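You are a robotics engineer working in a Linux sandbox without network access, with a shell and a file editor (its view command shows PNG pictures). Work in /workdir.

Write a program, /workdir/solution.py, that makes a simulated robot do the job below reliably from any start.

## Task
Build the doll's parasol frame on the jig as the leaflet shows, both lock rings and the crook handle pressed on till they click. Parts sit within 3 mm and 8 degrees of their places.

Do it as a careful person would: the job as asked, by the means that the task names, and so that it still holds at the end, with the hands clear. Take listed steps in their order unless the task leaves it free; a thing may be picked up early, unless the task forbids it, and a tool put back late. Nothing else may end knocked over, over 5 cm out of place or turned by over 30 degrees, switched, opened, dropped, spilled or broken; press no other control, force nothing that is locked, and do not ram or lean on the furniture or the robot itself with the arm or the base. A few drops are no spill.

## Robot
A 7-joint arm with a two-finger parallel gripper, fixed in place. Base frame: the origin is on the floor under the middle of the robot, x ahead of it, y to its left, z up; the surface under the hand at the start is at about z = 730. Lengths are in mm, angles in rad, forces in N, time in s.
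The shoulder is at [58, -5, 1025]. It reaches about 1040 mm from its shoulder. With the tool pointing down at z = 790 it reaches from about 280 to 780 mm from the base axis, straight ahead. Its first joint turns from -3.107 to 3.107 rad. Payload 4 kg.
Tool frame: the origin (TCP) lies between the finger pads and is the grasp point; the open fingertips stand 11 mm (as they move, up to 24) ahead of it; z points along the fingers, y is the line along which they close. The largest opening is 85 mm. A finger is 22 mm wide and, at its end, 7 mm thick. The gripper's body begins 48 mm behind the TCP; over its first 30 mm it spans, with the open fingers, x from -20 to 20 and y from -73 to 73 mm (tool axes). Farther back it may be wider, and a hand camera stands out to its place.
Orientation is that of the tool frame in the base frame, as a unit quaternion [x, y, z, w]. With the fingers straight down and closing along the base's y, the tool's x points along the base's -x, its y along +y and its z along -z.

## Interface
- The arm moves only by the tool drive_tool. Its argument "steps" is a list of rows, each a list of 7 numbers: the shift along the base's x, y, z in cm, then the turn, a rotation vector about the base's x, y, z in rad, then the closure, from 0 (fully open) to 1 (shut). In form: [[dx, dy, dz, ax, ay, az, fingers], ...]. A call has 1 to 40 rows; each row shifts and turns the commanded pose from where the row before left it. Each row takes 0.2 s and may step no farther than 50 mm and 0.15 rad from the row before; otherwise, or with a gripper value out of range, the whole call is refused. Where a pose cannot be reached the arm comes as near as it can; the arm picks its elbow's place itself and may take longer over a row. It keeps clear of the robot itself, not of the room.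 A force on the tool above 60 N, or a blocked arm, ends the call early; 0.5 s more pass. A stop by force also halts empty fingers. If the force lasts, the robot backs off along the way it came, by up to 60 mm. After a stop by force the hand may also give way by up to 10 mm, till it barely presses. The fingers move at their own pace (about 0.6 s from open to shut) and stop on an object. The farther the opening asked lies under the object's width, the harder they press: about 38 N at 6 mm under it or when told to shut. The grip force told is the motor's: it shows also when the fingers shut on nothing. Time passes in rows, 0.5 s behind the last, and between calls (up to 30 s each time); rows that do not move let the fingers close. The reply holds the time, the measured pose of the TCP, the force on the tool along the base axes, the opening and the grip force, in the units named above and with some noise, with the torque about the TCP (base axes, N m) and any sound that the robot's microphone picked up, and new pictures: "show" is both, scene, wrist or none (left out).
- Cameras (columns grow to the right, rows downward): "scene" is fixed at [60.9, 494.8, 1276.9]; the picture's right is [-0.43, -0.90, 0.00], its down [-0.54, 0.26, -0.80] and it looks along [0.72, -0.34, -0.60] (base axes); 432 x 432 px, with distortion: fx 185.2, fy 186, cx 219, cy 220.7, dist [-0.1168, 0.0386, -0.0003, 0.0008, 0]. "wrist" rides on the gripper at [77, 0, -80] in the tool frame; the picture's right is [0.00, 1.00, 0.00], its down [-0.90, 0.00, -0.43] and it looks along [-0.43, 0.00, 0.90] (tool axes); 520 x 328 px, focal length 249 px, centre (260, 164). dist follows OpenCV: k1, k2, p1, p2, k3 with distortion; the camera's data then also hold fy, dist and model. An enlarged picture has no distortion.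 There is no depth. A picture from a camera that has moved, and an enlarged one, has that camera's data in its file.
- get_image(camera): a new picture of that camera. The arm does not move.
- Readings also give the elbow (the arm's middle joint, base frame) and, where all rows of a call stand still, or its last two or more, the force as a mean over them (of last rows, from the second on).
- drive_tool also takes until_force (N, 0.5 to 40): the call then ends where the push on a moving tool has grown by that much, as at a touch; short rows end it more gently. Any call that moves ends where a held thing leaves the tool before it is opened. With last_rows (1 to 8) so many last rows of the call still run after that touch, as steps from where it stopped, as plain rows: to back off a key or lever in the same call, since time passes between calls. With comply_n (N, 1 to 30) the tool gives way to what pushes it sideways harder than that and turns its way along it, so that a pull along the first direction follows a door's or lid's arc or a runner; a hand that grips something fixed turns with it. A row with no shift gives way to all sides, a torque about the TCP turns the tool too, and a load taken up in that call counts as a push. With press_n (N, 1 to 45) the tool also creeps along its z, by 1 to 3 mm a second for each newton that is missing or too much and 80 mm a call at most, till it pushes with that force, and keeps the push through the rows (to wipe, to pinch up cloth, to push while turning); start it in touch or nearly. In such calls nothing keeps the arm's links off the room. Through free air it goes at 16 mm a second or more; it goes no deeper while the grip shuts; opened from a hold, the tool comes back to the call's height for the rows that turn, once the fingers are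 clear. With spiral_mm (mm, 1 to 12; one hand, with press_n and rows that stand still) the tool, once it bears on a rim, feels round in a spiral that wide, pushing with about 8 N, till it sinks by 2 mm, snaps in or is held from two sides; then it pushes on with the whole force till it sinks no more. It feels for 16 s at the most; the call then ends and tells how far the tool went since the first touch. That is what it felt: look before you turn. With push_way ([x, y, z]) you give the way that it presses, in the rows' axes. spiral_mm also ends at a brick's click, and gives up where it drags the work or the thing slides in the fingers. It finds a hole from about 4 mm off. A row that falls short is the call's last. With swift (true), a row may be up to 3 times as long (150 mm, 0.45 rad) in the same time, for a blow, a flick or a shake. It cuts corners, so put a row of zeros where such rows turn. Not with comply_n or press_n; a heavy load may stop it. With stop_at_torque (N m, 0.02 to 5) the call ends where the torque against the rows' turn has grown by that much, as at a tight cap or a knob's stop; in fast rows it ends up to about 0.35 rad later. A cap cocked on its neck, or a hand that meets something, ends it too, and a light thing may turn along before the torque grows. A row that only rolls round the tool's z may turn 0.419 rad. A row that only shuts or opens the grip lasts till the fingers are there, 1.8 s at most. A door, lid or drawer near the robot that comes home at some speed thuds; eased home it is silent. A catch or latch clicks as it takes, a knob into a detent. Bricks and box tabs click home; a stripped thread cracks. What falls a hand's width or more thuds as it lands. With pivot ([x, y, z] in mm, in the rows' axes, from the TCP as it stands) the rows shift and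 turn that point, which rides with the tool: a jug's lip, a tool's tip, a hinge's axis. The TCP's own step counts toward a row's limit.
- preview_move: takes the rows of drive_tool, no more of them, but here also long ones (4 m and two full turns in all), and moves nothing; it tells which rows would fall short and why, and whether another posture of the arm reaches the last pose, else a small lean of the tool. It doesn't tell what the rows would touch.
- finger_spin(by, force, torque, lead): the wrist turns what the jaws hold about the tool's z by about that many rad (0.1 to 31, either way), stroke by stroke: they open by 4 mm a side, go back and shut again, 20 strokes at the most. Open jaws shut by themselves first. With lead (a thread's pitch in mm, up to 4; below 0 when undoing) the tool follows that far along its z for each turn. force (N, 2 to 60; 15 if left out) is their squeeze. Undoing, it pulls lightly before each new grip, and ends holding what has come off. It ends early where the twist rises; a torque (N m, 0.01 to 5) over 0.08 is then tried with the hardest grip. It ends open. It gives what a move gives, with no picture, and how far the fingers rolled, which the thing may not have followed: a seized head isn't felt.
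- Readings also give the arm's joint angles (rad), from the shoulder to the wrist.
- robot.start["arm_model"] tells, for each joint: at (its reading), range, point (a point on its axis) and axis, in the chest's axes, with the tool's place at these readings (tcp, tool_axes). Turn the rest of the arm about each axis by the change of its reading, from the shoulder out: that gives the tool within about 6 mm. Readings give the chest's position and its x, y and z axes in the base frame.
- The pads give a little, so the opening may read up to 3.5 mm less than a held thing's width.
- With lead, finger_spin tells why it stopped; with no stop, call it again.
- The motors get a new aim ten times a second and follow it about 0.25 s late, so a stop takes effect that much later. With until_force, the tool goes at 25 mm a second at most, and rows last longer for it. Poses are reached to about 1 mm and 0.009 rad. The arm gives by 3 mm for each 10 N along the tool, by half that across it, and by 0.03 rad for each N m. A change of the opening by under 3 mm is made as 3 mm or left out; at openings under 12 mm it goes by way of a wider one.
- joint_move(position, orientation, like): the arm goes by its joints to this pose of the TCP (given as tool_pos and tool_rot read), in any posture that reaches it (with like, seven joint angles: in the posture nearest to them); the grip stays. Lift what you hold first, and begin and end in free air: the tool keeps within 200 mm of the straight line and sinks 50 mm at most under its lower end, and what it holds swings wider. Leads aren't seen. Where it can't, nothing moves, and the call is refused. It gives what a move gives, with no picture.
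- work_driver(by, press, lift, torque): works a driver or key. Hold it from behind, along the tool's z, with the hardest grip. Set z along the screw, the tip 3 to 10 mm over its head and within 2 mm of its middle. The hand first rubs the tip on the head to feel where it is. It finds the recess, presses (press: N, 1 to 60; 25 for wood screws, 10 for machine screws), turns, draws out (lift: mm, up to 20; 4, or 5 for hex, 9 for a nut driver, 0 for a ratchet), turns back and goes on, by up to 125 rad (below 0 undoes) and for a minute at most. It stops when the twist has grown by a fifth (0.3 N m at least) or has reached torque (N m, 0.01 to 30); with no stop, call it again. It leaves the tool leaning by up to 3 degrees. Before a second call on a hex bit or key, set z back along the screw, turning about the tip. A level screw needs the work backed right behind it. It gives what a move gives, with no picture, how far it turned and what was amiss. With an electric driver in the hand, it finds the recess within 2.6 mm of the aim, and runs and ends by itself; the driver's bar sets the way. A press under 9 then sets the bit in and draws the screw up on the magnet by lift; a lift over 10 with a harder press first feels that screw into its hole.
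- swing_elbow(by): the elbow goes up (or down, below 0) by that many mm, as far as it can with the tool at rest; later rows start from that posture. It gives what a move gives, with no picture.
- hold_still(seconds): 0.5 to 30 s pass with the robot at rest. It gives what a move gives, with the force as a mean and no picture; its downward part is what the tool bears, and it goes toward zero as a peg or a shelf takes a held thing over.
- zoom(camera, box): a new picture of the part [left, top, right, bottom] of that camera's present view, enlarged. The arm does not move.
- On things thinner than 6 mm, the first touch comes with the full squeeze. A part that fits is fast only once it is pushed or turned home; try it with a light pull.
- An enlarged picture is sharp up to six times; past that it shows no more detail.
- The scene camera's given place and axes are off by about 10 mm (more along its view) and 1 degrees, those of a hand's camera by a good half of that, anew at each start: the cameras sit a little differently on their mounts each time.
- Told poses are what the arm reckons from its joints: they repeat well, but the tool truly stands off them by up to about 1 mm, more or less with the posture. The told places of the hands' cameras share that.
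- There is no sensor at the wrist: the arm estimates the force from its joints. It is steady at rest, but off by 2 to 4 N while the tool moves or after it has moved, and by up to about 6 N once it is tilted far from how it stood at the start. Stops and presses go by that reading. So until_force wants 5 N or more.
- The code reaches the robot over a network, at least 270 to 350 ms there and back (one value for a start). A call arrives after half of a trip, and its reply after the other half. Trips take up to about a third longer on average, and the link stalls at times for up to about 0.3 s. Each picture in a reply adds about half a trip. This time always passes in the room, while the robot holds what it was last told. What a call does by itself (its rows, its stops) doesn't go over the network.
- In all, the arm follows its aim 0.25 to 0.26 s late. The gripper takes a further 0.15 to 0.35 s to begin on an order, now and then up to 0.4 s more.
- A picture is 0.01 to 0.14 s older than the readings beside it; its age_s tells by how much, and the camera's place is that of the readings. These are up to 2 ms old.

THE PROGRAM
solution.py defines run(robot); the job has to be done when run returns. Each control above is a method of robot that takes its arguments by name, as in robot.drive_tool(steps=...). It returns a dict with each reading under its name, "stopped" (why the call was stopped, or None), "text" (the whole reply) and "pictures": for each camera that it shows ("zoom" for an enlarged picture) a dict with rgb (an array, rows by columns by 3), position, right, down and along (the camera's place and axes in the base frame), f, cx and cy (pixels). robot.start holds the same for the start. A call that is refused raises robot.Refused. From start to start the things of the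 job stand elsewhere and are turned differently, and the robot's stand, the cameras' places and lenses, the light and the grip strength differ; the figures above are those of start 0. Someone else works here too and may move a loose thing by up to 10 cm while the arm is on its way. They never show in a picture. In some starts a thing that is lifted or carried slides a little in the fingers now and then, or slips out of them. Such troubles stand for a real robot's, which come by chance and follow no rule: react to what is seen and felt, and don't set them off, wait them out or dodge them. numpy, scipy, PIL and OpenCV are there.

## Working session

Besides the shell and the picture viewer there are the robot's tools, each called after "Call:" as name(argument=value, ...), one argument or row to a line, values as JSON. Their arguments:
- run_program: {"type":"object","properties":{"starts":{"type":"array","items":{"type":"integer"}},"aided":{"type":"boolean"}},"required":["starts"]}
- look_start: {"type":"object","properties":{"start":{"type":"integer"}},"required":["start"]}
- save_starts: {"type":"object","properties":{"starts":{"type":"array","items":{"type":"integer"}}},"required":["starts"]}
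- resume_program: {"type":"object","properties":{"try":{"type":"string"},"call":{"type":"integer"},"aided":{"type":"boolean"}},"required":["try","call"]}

Start 0 reads:
time: 0.0
tool_pos: [542.8, 30.5, 999.2]
tool_rot: [0.0, 1.0, 0.0, 0.0]
force: [0.0, 0.0, 0.0]
moment: [0.0, 0.0, 0.0]
width: 85.1
gripper_force: 0.0
joint angles: [-0.466, 0.618, -0.927, 1.401, 0.492, 1.363, 2.672]
elbow: [271.0, -115.1, 1371.2]
chest position: [-0.0, -0.0, 1024.8]
chest axes: [[1.0, 0.0004, 0.0], [-0.0004, 1.0, 0.0], [0.0, 0.0, 1.0]]
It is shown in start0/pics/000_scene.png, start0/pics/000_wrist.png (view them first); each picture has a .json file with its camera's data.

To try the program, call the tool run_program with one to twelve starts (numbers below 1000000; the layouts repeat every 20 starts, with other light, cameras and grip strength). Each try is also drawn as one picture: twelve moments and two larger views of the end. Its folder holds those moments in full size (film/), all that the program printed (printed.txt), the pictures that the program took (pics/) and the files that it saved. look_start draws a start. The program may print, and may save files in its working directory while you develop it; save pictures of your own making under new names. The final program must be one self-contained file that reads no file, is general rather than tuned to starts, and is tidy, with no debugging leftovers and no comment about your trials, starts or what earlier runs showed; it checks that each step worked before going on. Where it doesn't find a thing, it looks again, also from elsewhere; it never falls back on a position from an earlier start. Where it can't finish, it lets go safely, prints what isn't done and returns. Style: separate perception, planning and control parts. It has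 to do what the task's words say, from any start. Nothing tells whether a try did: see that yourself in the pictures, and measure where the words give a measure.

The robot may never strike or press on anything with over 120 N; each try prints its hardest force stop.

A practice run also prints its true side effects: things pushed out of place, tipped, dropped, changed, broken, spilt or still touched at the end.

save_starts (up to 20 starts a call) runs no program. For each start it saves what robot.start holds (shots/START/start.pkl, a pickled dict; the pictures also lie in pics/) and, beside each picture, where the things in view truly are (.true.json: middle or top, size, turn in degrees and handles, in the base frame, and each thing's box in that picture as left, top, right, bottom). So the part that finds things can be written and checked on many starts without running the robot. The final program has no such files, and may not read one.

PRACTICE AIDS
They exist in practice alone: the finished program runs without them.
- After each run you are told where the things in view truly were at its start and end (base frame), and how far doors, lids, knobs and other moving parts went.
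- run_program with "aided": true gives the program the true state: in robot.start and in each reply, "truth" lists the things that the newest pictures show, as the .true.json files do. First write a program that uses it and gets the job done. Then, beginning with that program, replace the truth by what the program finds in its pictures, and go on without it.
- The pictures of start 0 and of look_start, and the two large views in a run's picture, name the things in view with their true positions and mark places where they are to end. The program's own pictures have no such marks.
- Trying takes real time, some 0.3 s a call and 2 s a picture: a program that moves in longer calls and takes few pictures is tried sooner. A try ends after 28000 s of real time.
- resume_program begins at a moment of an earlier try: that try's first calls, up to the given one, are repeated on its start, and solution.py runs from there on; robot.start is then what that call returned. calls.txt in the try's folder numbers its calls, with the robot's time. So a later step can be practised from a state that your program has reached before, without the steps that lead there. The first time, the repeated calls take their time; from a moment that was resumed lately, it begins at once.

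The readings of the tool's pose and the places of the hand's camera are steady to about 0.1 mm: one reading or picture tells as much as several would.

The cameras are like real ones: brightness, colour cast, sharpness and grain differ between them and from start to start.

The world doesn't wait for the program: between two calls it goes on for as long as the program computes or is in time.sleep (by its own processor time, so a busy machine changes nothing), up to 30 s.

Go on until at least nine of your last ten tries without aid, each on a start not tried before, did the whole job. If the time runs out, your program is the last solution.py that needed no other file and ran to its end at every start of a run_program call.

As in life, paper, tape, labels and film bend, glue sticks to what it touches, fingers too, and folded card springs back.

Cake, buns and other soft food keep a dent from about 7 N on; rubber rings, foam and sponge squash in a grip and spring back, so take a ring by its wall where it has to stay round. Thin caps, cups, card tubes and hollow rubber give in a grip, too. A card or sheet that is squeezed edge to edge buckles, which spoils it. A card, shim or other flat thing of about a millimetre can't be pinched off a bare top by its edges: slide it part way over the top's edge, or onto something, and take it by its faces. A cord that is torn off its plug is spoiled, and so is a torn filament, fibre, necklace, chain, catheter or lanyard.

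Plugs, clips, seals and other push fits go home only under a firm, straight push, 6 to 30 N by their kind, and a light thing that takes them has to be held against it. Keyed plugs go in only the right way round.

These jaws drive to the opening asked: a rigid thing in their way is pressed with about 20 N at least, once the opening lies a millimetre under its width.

```bash
cd /workdir; ls -laR . | head -50; cat start0/pics/*.json; nproc; free -g; python3 -V; python3 -c "import cv2, numpy, scipy; print(cv2.__version__, numpy.__version__, scipy.__version__)"
```

```text
.:
total 16
drwxr-xr-x  4 agent agent 4096 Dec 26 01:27 .
drwxr-xr-x 22 root  root  4096 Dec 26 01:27 ..
drwxr-xr-x  2 agent agent 4096 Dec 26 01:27 pics
drwxr-xr-x  3 agent agent 4096 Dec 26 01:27 start0

./pics:
total 8
drwxr-xr-x 2 agent agent 4096 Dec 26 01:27 .
drwxr-xr-x 4 agent agent 4096 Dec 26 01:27 ..

./start0:
total 12
drwxr-xr-x 3 agent agent 4096 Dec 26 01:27 .
drwxr-xr-x 4 agent agent 4096 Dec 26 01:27 ..
drwxr-xr-x 2 agent agent 4096 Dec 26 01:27 pics

./start0/pics:
total 496
drwxr-xr-x 2 agent agent   4096 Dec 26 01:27 .
drwxr-xr-x 3 agent agent   4096 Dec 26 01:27 ..
-rw-r--r-- 1 agent agent    272 Jan  1  1970 000_scene.json
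-rw-r--r-- 1 agent agent 252626 Jan  1  1970 000_scene.png
-rw-r--r-- 1 agent agent    193 Jan  1  1970 000_wrist.json
-rw-r--r-- 1 agent agent 237333 Jan  1  1970 000_wrist.png
{"position": [60.9, 494.8, 1276.9], "right": [-0.4297, -0.903, 0.0], "down": [-0.5411, 0.2575, -0.8006], "along": [0.7229, -0.344, -0.5993], "f": 185.2, "cx": 219.0, "cy": 220.7, "fy": 186.0, "dist": [-0.1168, 0.0386, -0.0003, 0.0008, 0], "model": "radial", "age_s": 0.08}{"position": [466.4, 30.0, 1079.4], "right": [-0.0005, 1.0, 0.0022], "down": [0.9029, -0.0006, 0.4298], "along": [0.4298, 0.0021, -0.9029], "f": 249.1, "cx": 260.0, "cy": 164.0, "age_s": 0.021}2
               total        used        free      shared  buff/cache   available
Mem:               3           0           3           0           0           3
Swap:              0           0           0
Python 3.13.15
4.12.0 2.3.5 1.16.1
```

View /workdir/start0/pics/000_scene.png

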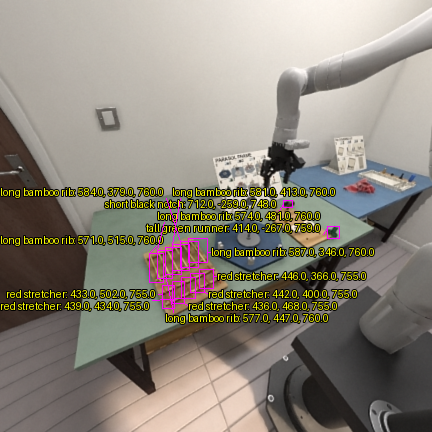

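View /workdir/start0/pics/000_wrist.png

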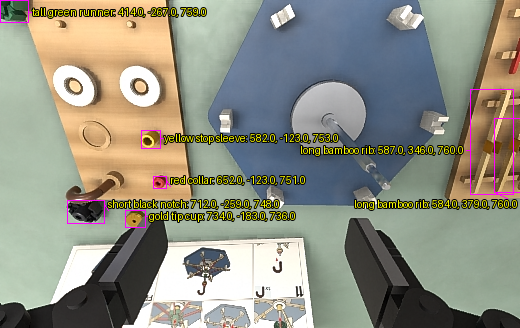

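Call:
save_starts(
  starts=[0,1,2,3,4,5,6,7,8,9,10,11,12,13,14,15,16,17,18,19],
)

```text
shots/0: start.pkl, pics/000_scene.true.json, pics/000_wrist.true.json
shots/1: start.pkl, pics/000_scene.true.json, pics/000_wrist.true.json
shots/2: start.pkl, pics/000_scene.true.json, pics/000_wrist.true.json
shots/3: start.pkl, pics/000_scene.true.json, pics/000_wrist.true.json
shots/4: start.pkl, pics/000_scene.true.json, pics/000_wrist.true.json
shots/5: start.pkl, pics/000_scene.true.json, pics/000_wrist.true.json
shots/6: start.pkl, pics/000_scene.true.json, pics/000_wrist.true.json
shots/7: start.pkl, pics/000_scene.true.json, pics/000_wrist.true.json
shots/8: start.pkl, pics/000_scene.true.json, pics/000_wrist.true.json
shots/9: start.pkl, pics/000_scene.true.json, pics/000_wrist.true.json
shots/10: start.pkl, pics/000_scene.true.json, pics/000_wrist.true.json
shots/11: start.pkl, pics/000_scene.true.json, pics/000_wrist.true.json
shots/12: start.pkl, pics/000_scene.true.json, pics/000_wrist.true.json
shots/13: start.pkl, pics/000_scene.true.json, pics/000_wrist.true.json
shots/14: start.pkl, pics/000_scene.true.json, pics/000_wrist.true.json
shots/15: start.pkl, pics/000_scene.true.json, pics/000_wrist.true.json
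shots/16: start.pkl, pics/000_scene.true.json, pics/000_wrist.true.json
shots/17: start.pkl, pics/000_scene.true.json, pics/000_wrist.true.json
shots/18: start.pkl, pics/000_scene.true.json, pics/000_wrist.true.json
shots/19: start.pkl, pics/000_scene.true.json, pics/000_wrist.true.json
```

Call:
look_start(
  start=1,
)

```text
time: 0.0
tool_pos: [399.6, 230.0, 1068.4]
tool_rot: [0.0, 1.0, 0.0, 0.0]
force: [0.0, 0.0, 0.0]
moment: [0.0, 0.0, 0.0]
width: 85.1
gripper_force: 0.0
joint angles: [0.234, 0.278, -0.482, 1.494, 0.129, 1.401, 2.421]
elbow: [171.0, 19.9, 1430.1]
chest position: [0.0, 0.2, 1024.7]
chest axes: [[1.0, 0.0, 0.0], [0.0, 1.0, 0.0], [0.0, 0.0, 1.0]]
pictures: runs/002_start1/pics/000_scene.png, runs/002_start1/pics/000_wrist.png
```

```bash
cd /workdir; ls -R shots/0 runs; cat shots/0/pics/000_scene.true.json; echo; cat shots/0/pics/000_wrist.true.json; python3 -c "
import pickle
d=pickle.load(open('shots/0/start.pkl','rb'))
for k,v in d.items():
    if k=='pictures':
        for c,p in v.items(): print(c,{a:(b.shape if a=='rgb' else b) for a,b in p.items()})
    else: print(k,v)
"
```

```text
runs:
002_start1

runs/002_start1:
pics

runs/002_start1/pics:
000_scene.json
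000_scene.png
000_wrist.json
000_wrist.png

shots/0:
pics
start.pkl

shots/0/pics:
000_scene.json
000_scene.png
000_scene.true.json
000_wrist.json
000_wrist.png
000_wrist.true.json
{"time_s": 0.0, "things": [{"name": "short black notch", "centre": [712.0, -259.0, 748.0], "size": [50.0, 51.0, 24.0], "yaw": -159.0, "tilt": 15, "foot_top_z": [727.0, 769.0], "box": [283, 200, 292, 207]}, {"name": "yellow stop sleeve", "centre": [582.0, -123.0, 753.0], "size": [17.0, 18.0, 22.0], "yaw": -90.0, "tilt": 0, "foot_top_z": [742.0, 764.0]}, {"name": "tall green runner", "centre": [414.0, -267.0, 759.0], "size": [50.0, 51.0, 44.0], "yaw": 167.0, "tilt": 20, "foot_top_z": [728.0, 790.0], "box": [327, 226, 339, 238]}, {"name": "gold tip cup", "centre": [734.0, -183.0, 736.0], "size": [30.0, 30.0, 13.0], "yaw": 130.0, "tilt": 0, "foot_top_z": [730.0, 743.0]}, {"name": "red collar", "centre": [652.0, -123.0, 751.0], "size": [17.0, 18.0, 11.0], "yaw": -90.0, "tilt": 0, "foot_top_z": [746.0, 757.0]}, {"name": "long bamboo rib", "centre": [571.0, 515.0, 760.0], "size": [152.0, 12.0, 16.0], "yaw": 5.0, "tilt": 0, "foot_top_z": [752.0, 768.0], "box": [149, 253, 163, 282]}, {"name": "red stretcher", "centre": [433.0, 502.0, 755.0], "size": [89.0, 12.0, 6.0], "yaw": 5.0, "tilt": 0, "foot_top_z": [752.0, 758.0], "box": [162, 285, 174, 308]}, {"name": "long bamboo rib", "centre": [574.0, 481.0, 760.0], "size": [152.0, 12.0, 16.0], "yaw": 5.0, "tilt": 0, "foot_top_z": [752.0, 768.0], "box": [157, 250, 172, 278]}, {"name": "red stretcher", "centre": [436.0, 468.0, 755.0], "size": [89.0, 12.0, 6.0], "yaw": 5.0, "tilt": 0, "foot_top_z": [752.0, 758.0], "box": [172, 281, 184, 303]}, {"name": "long bamboo rib", "centre": [577.0, 447.0, 760.0], "size": [152.0, 12.0, 16.0], "yaw": 5.0, "tilt": 0, "foot_top_z":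 [752.0, 768.0], "box": [165, 247, 181, 274]}, {"name": "red stretcher", "centre": [439.0, 434.0, 755.0], "size": [89.0, 12.0, 6.0], "yaw": 5.0, "tilt": 0, "foot_top_z": [752.0, 758.0], "box": [181, 277, 195, 298]}, {"name": "long bamboo rib", "centre": [581.0, 413.0, 760.0], "size": [152.0, 12.0, 16.0], "yaw": 5.0, "tilt": 0, "foot_top_z": [752.0, 768.0], "box": [172, 244, 189, 270]}, {"name": "red stretcher", "centre": [442.0, 400.0, 755.0], "size": [89.0, 12.0, 6.0], "yaw": 5.0, "tilt": 0, "foot_top_z": [752.0, 758.0], "box": [190, 273, 204, 292]}, {"name": "long bamboo rib", "centre": [584.0, 379.0, 760.0], "size": [152.0, 12.0, 16.0], "yaw": 5.0, "tilt": 0, "foot_top_z": [752.0, 768.0], "box": [180, 241, 198, 267]}, {"name": "red stretcher", "centre": [446.0, 366.0, 755.0], "size": [89.0, 12.0, 6.0], "yaw": 5.0, "tilt": 0, "foot_top_z": [752.0, 758.0], "box": [199, 269, 213, 288]}, {"name": "long bamboo rib", "centre": [587.0, 346.0, 760.0], "size": [152.0, 12.0, 16.0], "yaw": 5.0, "tilt": 0, "foot_top_z": [752.0, 768.0], "box": [188, 238, 207, 262]}]}
{"time_s": 0.0, "things": [{"name": "short black notch", "centre": [712.0, -259.0, 748.0], "size": [50.0, 51.0, 24.0], "yaw": -159.0, "tilt": 15, "foot_top_z": [727.0, 769.0], "box": [67, 200, 104, 223]}, {"name": "yellow stop sleeve", "centre": [582.0, -123.0, 753.0], "size": [17.0, 18.0, 22.0], "yaw": -90.0, "tilt": 0, "foot_top_z": [742.0, 764.0], "box": [141, 130, 160, 148]}, {"name": "tall green runner", "centre": [414.0, -267.0, 759.0], "size": [50.0, 51.0, 44.0], "yaw": 167.0, "tilt": 20, "foot_top_z": [728.0, 790.0], "box": [0, 0, 28, 22]}, {"name": "gold tip cup", "centre": [734.0, -183.0, 736.0], "size": [30.0, 30.0, 13.0], "yaw": 130.0, "tilt": 0, "foot_top_z": [730.0, 743.0], "box": [125, 210, 145, 227]},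 {"name": "red collar", "centre": [652.0, -123.0, 751.0], "size": [17.0, 18.0, 11.0], "yaw": -90.0, "tilt": 0, "foot_top_z": [746.0, 757.0], "box": [153, 176, 166, 188]}, {"name": "long bamboo rib", "centre": [571.0, 515.0, 760.0], "size": [152.0, 12.0, 16.0], "yaw": 5.0, "tilt": 0, "foot_top_z": [752.0, 768.0]}, {"name": "red stretcher", "centre": [433.0, 502.0, 755.0], "size": [89.0, 12.0, 6.0], "yaw": 5.0, "tilt": 0, "foot_top_z": [752.0, 758.0]}, {"name": "long bamboo rib", "centre": [574.0, 481.0, 760.0], "size": [152.0, 12.0, 16.0], "yaw": 5.0, "tilt": 0, "foot_top_z": [752.0, 768.0]}, {"name": "red stretcher", "centre": [436.0, 468.0, 755.0], "size": [89.0, 12.0, 6.0], "yaw": 5.0, "tilt": 0, "foot_top_z": [752.0, 758.0]}, {"name": "long bamboo rib", "centre": [577.0, 447.0, 760.0], "size": [152.0, 12.0, 16.0], "yaw": 5.0, "tilt": 0, "foot_top_z": [752.0, 768.0]}, {"name": "red stretcher", "centre": [439.0, 434.0, 755.0], "size": [89.0, 12.0, 6.0], "yaw": 5.0, "tilt": 0, "foot_top_z": [752.0, 758.0]}, {"name": "long bamboo rib", "centre": [581.0, 413.0, 760.0], "size": [152.0, 12.0, 16.0], "yaw": 5.0, "tilt": 0, "foot_top_z": [752.0, 768.0]}, {"name": "red stretcher", "centre": [442.0, 400.0, 755.0], "size": [89.0, 12.0, 6.0], "yaw": 5.0, "tilt": 0, "foot_top_z": [752.0, 758.0]}, {"name": "long bamboo rib", "centre": [584.0, 379.0, 760.0], "size": [152.0, 12.0, 16.0], "yaw": 5.0, "tilt": 0, "foot_top_z": [752.0, 768.0], "box": [494, 118, 520, 192]}, {"name": "red stretcher", "centre": [446.0, 366.0, 755.0], "size": [89.0, 12.0, 6.0], "yaw": 5.0, "tilt": 0, "foot_top_z": [752.0, 758.0]}, {"name": "long bamboo rib", "centre": [587.0, 346.0, 760.0], "size": [152.0, 12.0, 16.0], "yaw": 5.0, "tilt": 0, "foot_top_z": [752.0, 768.0], "box": [470, 89, 513, 194]}]}stopped None
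text time: 0.0
tool_pos: [542.8, 30.5, 999.2]
tool_rot: [0.0, 1.0, 0.0, 0.0]
force: [0.0, 0.0, 0.0]
moment: [0.0, 0.0, 0.0]
width: 85.1
gripper_force: 0.0
joint angles: [-0.466, 0.618, -0.927, 1.401, 0.492, 1.363, 2.672]
elbow: [271.0, -115.1, 1371.2]
chest position: [-0.0, -0.0, 1024.8]
chest axes: [[1.0, 0.0004, 0.0], [-0.0004, 1.0, 0.0], [0.0, 0.0, 1.0]]
time 0.0
tool_pos [542.8, 30.5, 999.2]
tool_rot [0.0, 1.0, 0.0, 0.0]
force [0.0, 0.0, 0.0]
moment [0.0, 0.0, 0.0]
width 85.1
gripper_force 0.0
joint angles [-0.466, 0.618, -0.927, 1.401, 0.492, 1.363, 2.672]
elbow [271.0, -115.1, 1371.2]
chest position [-0.0, -0.0, 1024.8]
chest axes [[1.0, 0.0004, 0.0], [-0.0004, 1.0, 0.0], [0.0, 0.0, 1.0]]
scene {'position': array([  60.9,  494.8, 1276.9]), 'right': array([-0.4297, -0.903 ,  0.    ]), 'down': array([-0.5411,  0.2575, -0.8006]), 'along': array([ 0.7229, -0.344 , -0.5993]), 'f': 185.2, 'cx': 219.0, 'cy': 220.7, 'fy': 186.0, 'dist': array([-0.1168,  0.0386, -0.0003,  0.0008,  0.    ]), 'model': 'radial', 'age_s': 0.08, 'rgb': (432, 432, 3)}
wrist {'position': array([ 466.4,   30. , 1079.4]), 'right': array([-5.0e-04,  1.0e+00,  2.2e-03]), 'down': array([ 9.029e-01, -6.000e-04,  4.298e-01]), 'along': array([ 0.4298,  0.0021, -0.9029]), 'f': 249.1, 'cx': 260.0, 'cy': 164.0, 'age_s': 0.021, 'rgb': (328, 520, 3)}
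arm_model {'at': [-0.46583, 0.61767, -0.9259, 1.4022, 0.49288, 1.3624, 2.67192], 'range': [[-3.05433, 3.05433], [-2.19911, 2.19911], [-3.05433, 3.05433], [0.03491, 2.53073], [-3.05433, 3.05433], [-2.04204, 2.04204], [-3.05433, 3.05433]], 'point': [[60.0, 0.0, -128.4], [57.6, -4.8, 0.0], [163.6, -65.2, 171.5], [270.5, -114.7, 345.9], [450.3, -17.0, 305.9], [542.6, 30.1, 284.0], [542.6, 30.3, 116.6]], 'axis': [[0.0, 0.0, 1.0], [0.4492, 0.8934, 0.0], [-0.5175, 0.2602, -0.8152], [-0.312, 0.8297, 0.4629], [-0.8723, -0.4432, 0.2064], [-0.453, 0.8915, -0.0001], [-0.0005, -0.0001, 1.0]], 'slides': [False, False, False, False, False, False, False], 'tcp': [542.7, 30.3, -25.5], 'tool_axes': [[-1.0, -0.0004, -0.0005], [-0.0004, 1.0, 0.0001], [0.0005, 0.0001, -1.0]]}
```

View /workdir/runs/002_start1/pics/000_scene.png

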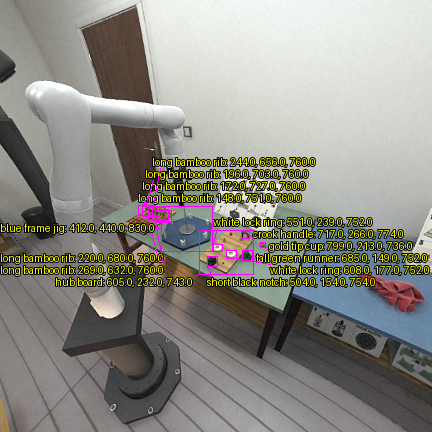

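View /workdir/runs/002_start1/pics/000_wrist.png

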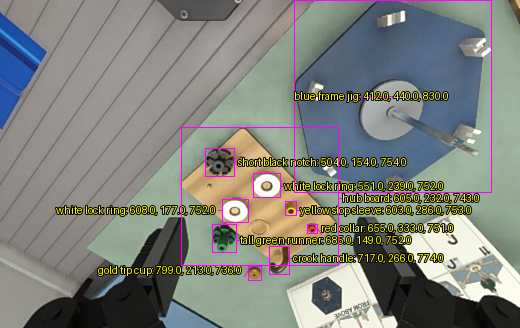

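```bash
cd /workdir; mkdir -p dev; cat > dev/overview.py <<'E'
import pickle, json, numpy as np, cv2
ims=[];ws=[]
for s in range(20):
    d=pickle.load(open(f'shots/{s}/start.pkl','rb'))
    ims.append(d['pictures']['scene']['rgb']); ws.append(d['pictures']['wrist']['rgb'])
    T={}
    for c in ('scene','wrist'):
        for t in json.load(open(f'shots/{s}/pics/000_{c}.true.json'))['things']:
            T[(t['name'],tuple(t['centre']))]=t
    print('==',s,d['tool_pos'],d['tool_rot'],d['pictures']['scene']['position'],d['pictures']['scene']['rgb'].shape,d['pictures']['wrist']['rgb'].shape,d['pictures']['wrist']['f'], d['arm_model']['point'][1], d['chest position'])
    seen=set()
    for (n,c),t in sorted(T.items()):
        if n in seen and ('rib' in n or 'stretcher' in n): continue
        seen.add(n)
        print('   ',n,c,t['size'],t['yaw'],t.get('tilt'),t['foot_top_z'], {k:v for k,v in t.items() if k not in('name','centre','size','yaw','tilt','foot_top_z','box')})
def sheet(ims,n,name):
    h=max(i.shape[0] for i in ims);w=max(i.shape[1] for i in ims)
    out=np.zeros((h*((len(ims)+n-1)//n),w*n,3),np.uint8)
    for k,i in enumerate(ims):
        out[k//n*h:k//n*h+i.shape[0],k%n*w:k%n*w+i.shape[1]]=i
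        cv2.putText(out,str(k),(k%n*w+5,k//n*h+25),0,0.8,(255,0,0),2)
    cv2.imwrite(name,out[...,::-1])
sheet(ims,5,'dev/scenes.png');sheet(ws,4,'dev/wrists.png')
E
python3 dev/overview.py > dev/overview.txt; head -120 dev/overview.txt
```

```text
== 0 [542.8, 30.5, 999.2] [0.0, 1.0, 0.0, 0.0] [  60.9  494.8 1276.9] (432, 432, 3) (328, 520, 3) 249.1 [57.6, -4.8, 0.0] [-0.0, -0.0, 1024.8]
    gold tip cup (734.0, -183.0, 736.0) [30.0, 30.0, 13.0] 130.0 0 [730.0, 743.0] {}
    long bamboo rib (571.0, 515.0, 760.0) [152.0, 12.0, 16.0] 5.0 0 [752.0, 768.0] {}
    red collar (652.0, -123.0, 751.0) [17.0, 18.0, 11.0] -90.0 0 [746.0, 757.0] {}
    red stretcher (433.0, 502.0, 755.0) [89.0, 12.0, 6.0] 5.0 0 [752.0, 758.0] {}
    short black notch (712.0, -259.0, 748.0) [50.0, 51.0, 24.0] -159.0 15 [727.0, 769.0] {}
    tall green runner (414.0, -267.0, 759.0) [50.0, 51.0, 44.0] 167.0 20 [728.0, 790.0] {}
    yellow stop sleeve (582.0, -123.0, 753.0) [17.0, 18.0, 22.0] -90.0 0 [742.0, 764.0] {}
== 1 [399.6, 230.0, 1068.4] [0.0, 1.0, 0.0, 0.0] [ 402.8 -487.8 1437.6] (432, 432, 3) (328, 520, 3) 249.1 [61.2, -5.2, 0.0] [0.0, 0.2, 1024.7]
    blue frame jig (412.0, 440.0, 830.0) [324.0, 286.0, 200.0] -45.0 0 [730.0, 930.0] {}
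    crook handle (717.0, 266.0, 774.0) [53.0, 14.0, 66.0] -48.0 3 [740.0, 809.0] {}
    gold tip cup (799.0, 213.0, 736.0) [30.0, 30.0, 13.0] -89.0 0 [730.0, 743.0] {}
    hub board (605.0, 232.0, 743.0) [170.0, 290.0, 26.0] -48.0 0 [730.0, 756.0] {}
    long bamboo rib (148.0, 751.0, 760.0) [152.0, 12.0, 16.0] 45.0 0 [752.0, 768.0] {}
    red collar (655.0, 333.0, 751.0) [17.0, 18.0, 11.0] -48.0 0 [746.0, 757.0] {}
    short black notch (504.0, 154.0, 754.0) [50.0, 51.0, 24.0] -61.0 0 [742.0, 766.0] {}
    tall green runner (685.0, 149.0, 752.0) [50.0, 51.0, 44.0] -98.0 0 [730.0, 774.0] {}
    white lock ring (551.0, 239.0, 752.0) [50.0, 50.0, 8.0] -48.0 0 [748.0, 756.0] {}
    white lock ring (608.0, 177.0, 752.0) [50.0, 50.0, 8.0] -48.0 0 [748.0, 756.0] {}
    yellow stop sleeve (603.0, 286.0, 753.0) [17.0, 18.0, 22.0] -48.0 0 [742.0, 764.0] {}
== 2 [451.5, 302.6, 983.6] [0.0, 1.0, -0.001, 0.001] [  56.5  642.5 1434.6] (432, 432, 3) (328, 520, 3) 249.1 [62.5, -4.8, 0.0] [-0.0, 0.1, 1024.9]
    long bamboo rib (624.0, 406.0, 760.0) [152.0, 12.0, 16.0] -1.0 0 [752.0, 768.0] {}
    red collar (643.0, -74.0, 751.0) [17.0, 18.0, 11.0] -86.0 0 [746.0, 757.0] {}
    red stretcher (485.0, 407.0, 755.0) [89.0, 12.0, 6.0] -1.0 0 [752.0, 758.0] {}
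    short black notch (369.0, -107.0, 748.0) [50.0, 51.0, 24.0] 100.0 14 [729.0, 766.0] {}
    tall green runner (434.0, -202.0, 764.0) [50.0, 51.0, 44.0] -154.0 0 [742.0, 786.0] {}
    yellow stop sleeve (573.0, -79.0, 753.0) [17.0, 18.0, 22.0] -86.0 0 [742.0, 764.0] {}
== 3 [350.5, 298.0, 1067.8] [0.0, 1.0, 0.0, 0.0] [  56.4  502.7 1272.7] (432, 432, 3) (328, 520, 3) 249.1 [63.7, -3.9, 0.0] [0.1, -0.1, 1024.7]
    gold tip cup (660.0, 180.0, 736.0) [30.0, 30.0, 13.0] -20.0 0 [730.0, 743.0] {}
    long bamboo rib (118.0, 793.0, 760.0) [152.0, 12.0, 16.0] 55.0 0 [752.0, 768.0] {}
    red collar (619.0, 374.0, 751.0) [17.0, 18.0, 11.0] -45.0 0 [746.0, 757.0] {}
    red stretcher (39.0, 679.0, 755.0) [89.0, 12.0, 6.0] 55.0 0 [752.0, 758.0] {}
    short black notch (477.0, 194.0, 754.0) [50.0, 51.0, 24.0] 41.0 0 [742.0, 766.0] {}
    tall green runner (588.0, 104.0, 752.0) [50.0, 51.0, 44.0] 78.0 0 [730.0, 774.0] {}
    yellow stop sleeve (569.0, 325.0, 753.0) [17.0, 18.0, 22.0] -45.0 0 [742.0, 764.0] {}
== 4 [378.0, 261.9, 1081.8] [0.0, 1.0, 0.0, 0.0] [  56.2  499.8 1432.2] (432, 432, 3) (328, 520, 3) 249.1 [62.5, -4.8, 0.0] [0.0, 0.1, 1024.6]
    gold tip cup (576.0, 49.0, 736.0) [30.0, 30.0, 13.0] 81.0 0 [730.0, 743.0] {}
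    long bamboo rib (46.0, 734.0, 760.0) [152.0, 12.0, 16.0] 56.0 0 [752.0, 768.0] {}
    red collar (548.0, 303.0, 751.0) [17.0, 18.0, 11.0] -45.0 0 [746.0, 757.0] {}
    red stretcher (-31.0, 619.0, 755.0) [89.0, 12.0, 6.0] 56.0 0 [752.0, 758.0] {}
    short black notch (379.0, 105.0, 751.0) [50.0, 51.0, 24.0] -1.0 24 [726.0, 776.0] {}
    tall green runner (453.0, 26.0, 759.0) [50.0, 51.0, 44.0] 12.0 21 [727.0, 792.0] {}
    yellow stop sleeve (499.0, 254.0, 753.0) [17.0, 18.0, 22.0] -45.0 0 [742.0, 764.0] {}
== 5 [531.0, -116.2, 994.7] [-0.001, 1.0, 0.0, -0.001] [ 227.1  641.2 1276. ] (432, 432, 3) (328, 520, 3) 249.1 [61.2, -5.2, 0.0] [-0.1, 0.0, 1024.8]
    gold tip cup (624.0, -271.0, 736.0) [30.0, 30.0, 13.0] 33.0 0 [730.0, 743.0] {}
    long bamboo rib (573.0, 589.0, 760.0) [152.0, 12.0, 16.0] 13.0 0 [752.0, 768.0] {}
    red collar (667.0, -79.0, 751.0) [17.0, 18.0, 11.0] -89.0 0 [746.0, 757.0] {}
    red stretcher (437.0, 558.0, 755.0) [89.0, 12.0, 6.0] 13.0 0 [752.0, 758.0] {}
    short black notch (457.0, -82.0, 754.0) [50.0, 51.0, 24.0] -89.0 0 [742.0, 766.0] {}
    tall green runner (394.0, -216.0, 752.0) [50.0, 51.0, 44.0] 57.0 0 [730.0, 774.0] {}
    yellow stop sleeve (597.0, -80.0, 753.0) [17.0, 18.0, 22.0] -89.0 0 [742.0, 764.0] {}
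== 6 [394.0, 239.3, 989.0] [-0.001, 1.0, 0.0, 0.0] [ 226.8 -490.2 1276.6] (432, 432, 3) (328, 520, 3) 249.1 [61.5, -5.2, 0.0] [-0.1, 0.0, 1024.9]
    gold tip cup (483.0, -307.0, 736.0) [30.0, 30.0, 13.0] -116.0 0 [730.0, 743.0] {}
    long bamboo rib (626.0, 359.0, 760.0) [152.0, 12.0, 16.0] -12.0 0 [752.0, 768.0] {}
    red collar (702.0, -123.0, 751.0) [17.0, 18.0, 11.0] -90.0 0 [746.0, 757.0] {}
    red stretcher (497.0, 420.0, 755.0) [89.0, 12.0, 6.0] -12.0 0 [752.0, 758.0] {}
    short black notch (767.0, -220.0, 748.0) [50.0, 51.0, 24.0] 69.0 15 [728.0, 768.0] {}
    tall green runner (429.0, -195.0, 758.0) [50.0, 51.0, 44.0] -100.0 17 [729.0, 788.0] {}
    yellow stop sleeve (632.0, -123.0, 753.0) [17.0, 18.0, 22.0] -90.0 0 [742.0, 764.0] {}
== 7 [466.5, 184.6, 1015.1] [-0.001, 1.0, -0.001, 0.0] [ 222.9  644.6 1432.2] (432, 432, 3) (328, 520, 3) 249.1 [59.7, -5.4, 0.0] [-0.0, -0.1, 1024.8]
    gold tip cup (725.0, 215.0, 743.0) [30.0, 30.0, 13.0] -117.0 30 [728.0, 757.0] {}
    long bamboo rib (164.0, 744.0, 760.0) [152.0, 12.0, 16.0] 45.0 0 [752.0, 768.0] {}
    red collar (639.0, 331.0, 751.0) [17.0, 18.0, 11.0] -37.0 0 [746.0, 757.0] {}
    red stretcher (67.0, 645.0, 755.0) [89.0, 12.0, 6.0] 45.0 0 [752.0, 758.0] {}
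    short black notch (515.0, 98.0, 750.0) [50.0, 51.0, 24.0] 95.0 21 [726.0, 774.0] {}
    tall green runner (575.0, 47.0, 759.0) [50.0, 51.0, 44.0] 136.0 21 [728.0, 791.0] {}
    yellow stop sleeve (597.0, 275.0, 753.0) [17.0, 18.0, 22.0] -37.0 0 [742.0, 764.0] {}
== 8 [446.6, 24.9, 1043.5] [0.0, 1.0, 0.0, 0.001] [ 226.8  644.  1434. ] (432, 432, 3) (328, 520, 3) 249.1 [64.2, 3.3, 0.0] [-0.1, 0.0, 1024.7]
    gold tip cup (467.0, -249.0, 736.0) [30.0, 30.0, 13.0] -139.0 0 [730.0, 743.0] {}
    long bamboo rib (585.0, 566.0, 760.0) [152.0, 12.0, 16.0] 4.0 0 [752.0, 768.0] {}
    red collar (659.0, -74.0, 751.0) [17.0, 18.0, 11.0] -89.0 0 [746.0, 757.0] {}
    red stretcher (447.0, 558.0, 755.0) [89.0, 12.0, 6.0] 4.0 0 [752.0, 758.0] {}
    short black notch (391.0, -94.0, 749.0) [50.0, 51.0, 24.0] 14.0 17 [729.0, 769.0] {}
    tall green runner (395.0, -172.0, 759.0) [50.0, 51.0, 44.0] -174.0 21 [729.0, 790.0] {}
    yellow stop sleeve (589.0, -75.0, 753.0) [17.0, 18.0, 22.0] -89.0 0 [742.0, 764.0] {}
== 9 [234.5, 393.7, 1066.2] [0.0, 1.0, 0.0, 0.001] [  54.  -639.3 1436.2] (432, 432, 3) (328, 520, 3) 249.1 [64.9, -2.3, 0.0] [-0.1, 0.1, 1024.7]
    gold tip cup (373.0, -148.0, 736.0) [30.0, 30.0, 13.0] 105.0 0 [730.0, 743.0] {}
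    long bamboo rib (598.0, 589.0, 760.0) [152.0, 12.0, 16.0] 3.0 0 [752.0, 768.0] {}
    red stretcher (459.0, 583.0, 755.0) [89.0, 12.0, 6.0] 3.0 0 [752.0, 758.0] {}
    short black notch (442.0, -73.0, 754.0) [50.0, 51.0, 24.0] -90.0 0 [742.0, 766.0] {}
    tall green runner (442.0, -236.0, 752.0) [50.0, 51.0, 44.0] 33.0 0 [730.0, 774.0] {}
    yellow stop sleeve (582.0, -73.0, 753.0) [17.0, 18.0, 22.0] -90.0 0 [742.0, 764.0] {}
== 10 [447.4, 105.8, 1081.9] [0.0, 1.0, 0.0, -0.001] [ 228.7  495.1 1274.7] (432, 432, 3) (328, 520, 3) 249.1 [57.2, -4.6, 0.0] [-0.0, 0.1, 1024.8]
    gold tip cup (730.0, -117.0, 736.0) [30.0, 30.0, 13.0] 156.0 180 [730.0, 743.0] {}
    long bamboo rib (582.0, 405.0, 760.0) [152.0, 12.0, 16.0] -7.0 0 [752.0, 768.0] {}
    red collar (652.0, -73.0, 751.0) [17.0, 18.0, 11.0] -90.0 0 [746.0, 757.0] {}
    red stretcher (448.0, 454.0, 755.0) [89.0, 12.0, 6.0] -7.0 0 [752.0, 758.0] {}
    short black notch (442.0, -73.0, 754.0) [50.0, 51.0, 24.0] -90.0 0 [742.0, 766.0] {}
    tall green runner (533.0, -241.0, 752.0) [50.0, 51.0, 44.0] -85.0 0 [730.0, 774.0] {}
    yellow stop sleeve (582.0, -73.0, 753.0) [17.0, 18.0, 22.0] -90.0 0 [742.0, 764.0] {}
== 11 [282.8, 381.9, 1022.0] [0.0, 1.0, -0.001, 0.0] [ 396.7 -636.1 1281.1] (432, 432, 3) (328, 520, 3) 249.1 [64.5, -3.0, 0.0] [-0.1, 0.0, 1024.8]
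    blue frame jig (305.0, 475.0, 830.0) [324.0, 286.0, 200.0] -45.0 0 [730.0, 930.0] {}
    crook handle (613.0, 309.0, 774.0) [53.0, 14.0, 66.0] -45.0 3 [740.0, 809.0] {}
    gold tip cup (598.0, 247.0, 748.0) [30.0, 30.0, 13.0] -150.0 0 [742.0, 755.0] {}
    hub board (503.0, 270.0, 743.0) [170.0, 290.0, 26.0] -45.0 0 [730.0, 756.0] {}
    long bamboo rib (135.0, 740.0, 760.0) [152.0, 12.0, 16.0] 37.0 0 [752.0, 768.0] {}
    red collar (548.0, 374.0, 751.0) [17.0, 18.0, 11.0] -45.0 0 [746.0, 757.0] {}
    short black notch (454.0, 74.0, 742.0) [50.0, 51.0, 24.0] -135.0 0 [730.0, 754.0] {}
    tall green runner (575.0, 176.0, 752.0) [50.0, 51.0, 44.0] -115.0 0 [730.0, 774.0] {}
    white lock ring (449.0, 275.0, 752.0) [50.0, 50.0, 8.0] -45.0 0 [748.0, 756.0] {}
    white lock ring (508.0, 216.0, 752.0) [50.0, 50.0, 8.0] -45.0 0 [748.0, 756.0] {}
    yellow stop sleeve (499.0, 325.0, 753.0) [17.0, 18.0, 22.0] -45.0 0 [742.0, 764.0] {}
== 12 [-75.1, 416.6, 1021.6] [0.0, 1.0, 0.001, -0.001] [  51.8  499.3 1431. ] (432, 432, 3) (328, 520, 3) 249.1 [65.4, -0.1, 0.0] [0.0, -0.1, 1024.6]
    gold tip cup (588.0, 333.0, 748.0) [30.0, 30.0, 13.0] 99.0 0 [742.0, 755.0] {}
    long bamboo rib (75.0, 807.0, 760.0) [152.0, 12.0, 16.0] 46.0 0 [752.0, 768.0] {}
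    red stretcher (-21.0, 707.0, 755.0) [89.0, 12.0, 6.0] 46.0 0 [752.0, 758.0] {}
    short black notch (532.0, 121.0, 742.0) [50.0, 51.0, 24.0] -63.0 0 [730.0, 754.0] {}
    tall green runner (606.0, 193.0, 752.0) [50.0, 51.0, 44.0] -112.0 0 [730.0, 774.0] {}
    yellow stop sleeve (532.0, 350.0, 753.0) [17.0, 18.0, 22.0] -43.0 0 [742.0, 764.0] {}
== 13 [388.1, 321.6, 1041.2] [-0.001, 1.0, 0.001, 0.001] [ 398.3 -489.1 1275.7] (432, 432, 3) (328, 520, 3) 249.1 [63.7, -3.9, 0.0] [0.1, 0.0, 1025.0]
    gold tip cup (675.0, -247.0, 736.0) [30.0, 30.0, 13.0] -117.0 0 [730.0, 743.0] {}
    long bamboo rib (574.0, 391.0, 760.0) [152.0, 12.0, 16.0] -4.0 0 [752.0, 768.0] {}
    red collar (652.0, -73.0, 751.0) [17.0, 18.0, 11.0] -90.0 0 [746.0, 757.0] {}
    red stretcher (438.0, 435.0, 755.0) [89.0, 12.0, 6.0] -4.0 0 [752.0, 758.0] {}
    short black notch (442.0, -73.0, 754.0) [50.0, 51.0, 24.0] -90.0 0 [742.0, 766.0] {}
    tall green runner (555.0, -233.0, 752.0) [50.0, 51.0, 44.0] -32.0 0 [730.0, 774.0] {}
    yellow stop sleeve (582.0, -73.0, 753.0) [17.0, 18.0, 22.0] -90.0 0 [742.0, 764.0] {}
== 14 [292.8, 354.2, 985.7] [-0.001, 1.0, -0.001, 0.0] [  57.1  494.7 1433.7] (432, 432, 3) (328, 520, 3) 249.1 [64.5, -3.0, 0.0] [-0.2, 0.0, 1024.8]
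    gold tip cup (367.0, -176.0, 748.0) [30.0, 30.0, 13.0] -142.0 0 [742.0, 755.0] {}
    long bamboo rib (559.0, 596.0, 760.0) [152.0, 12.0, 16.0] 9.0 0 [752.0, 768.0] {}
```

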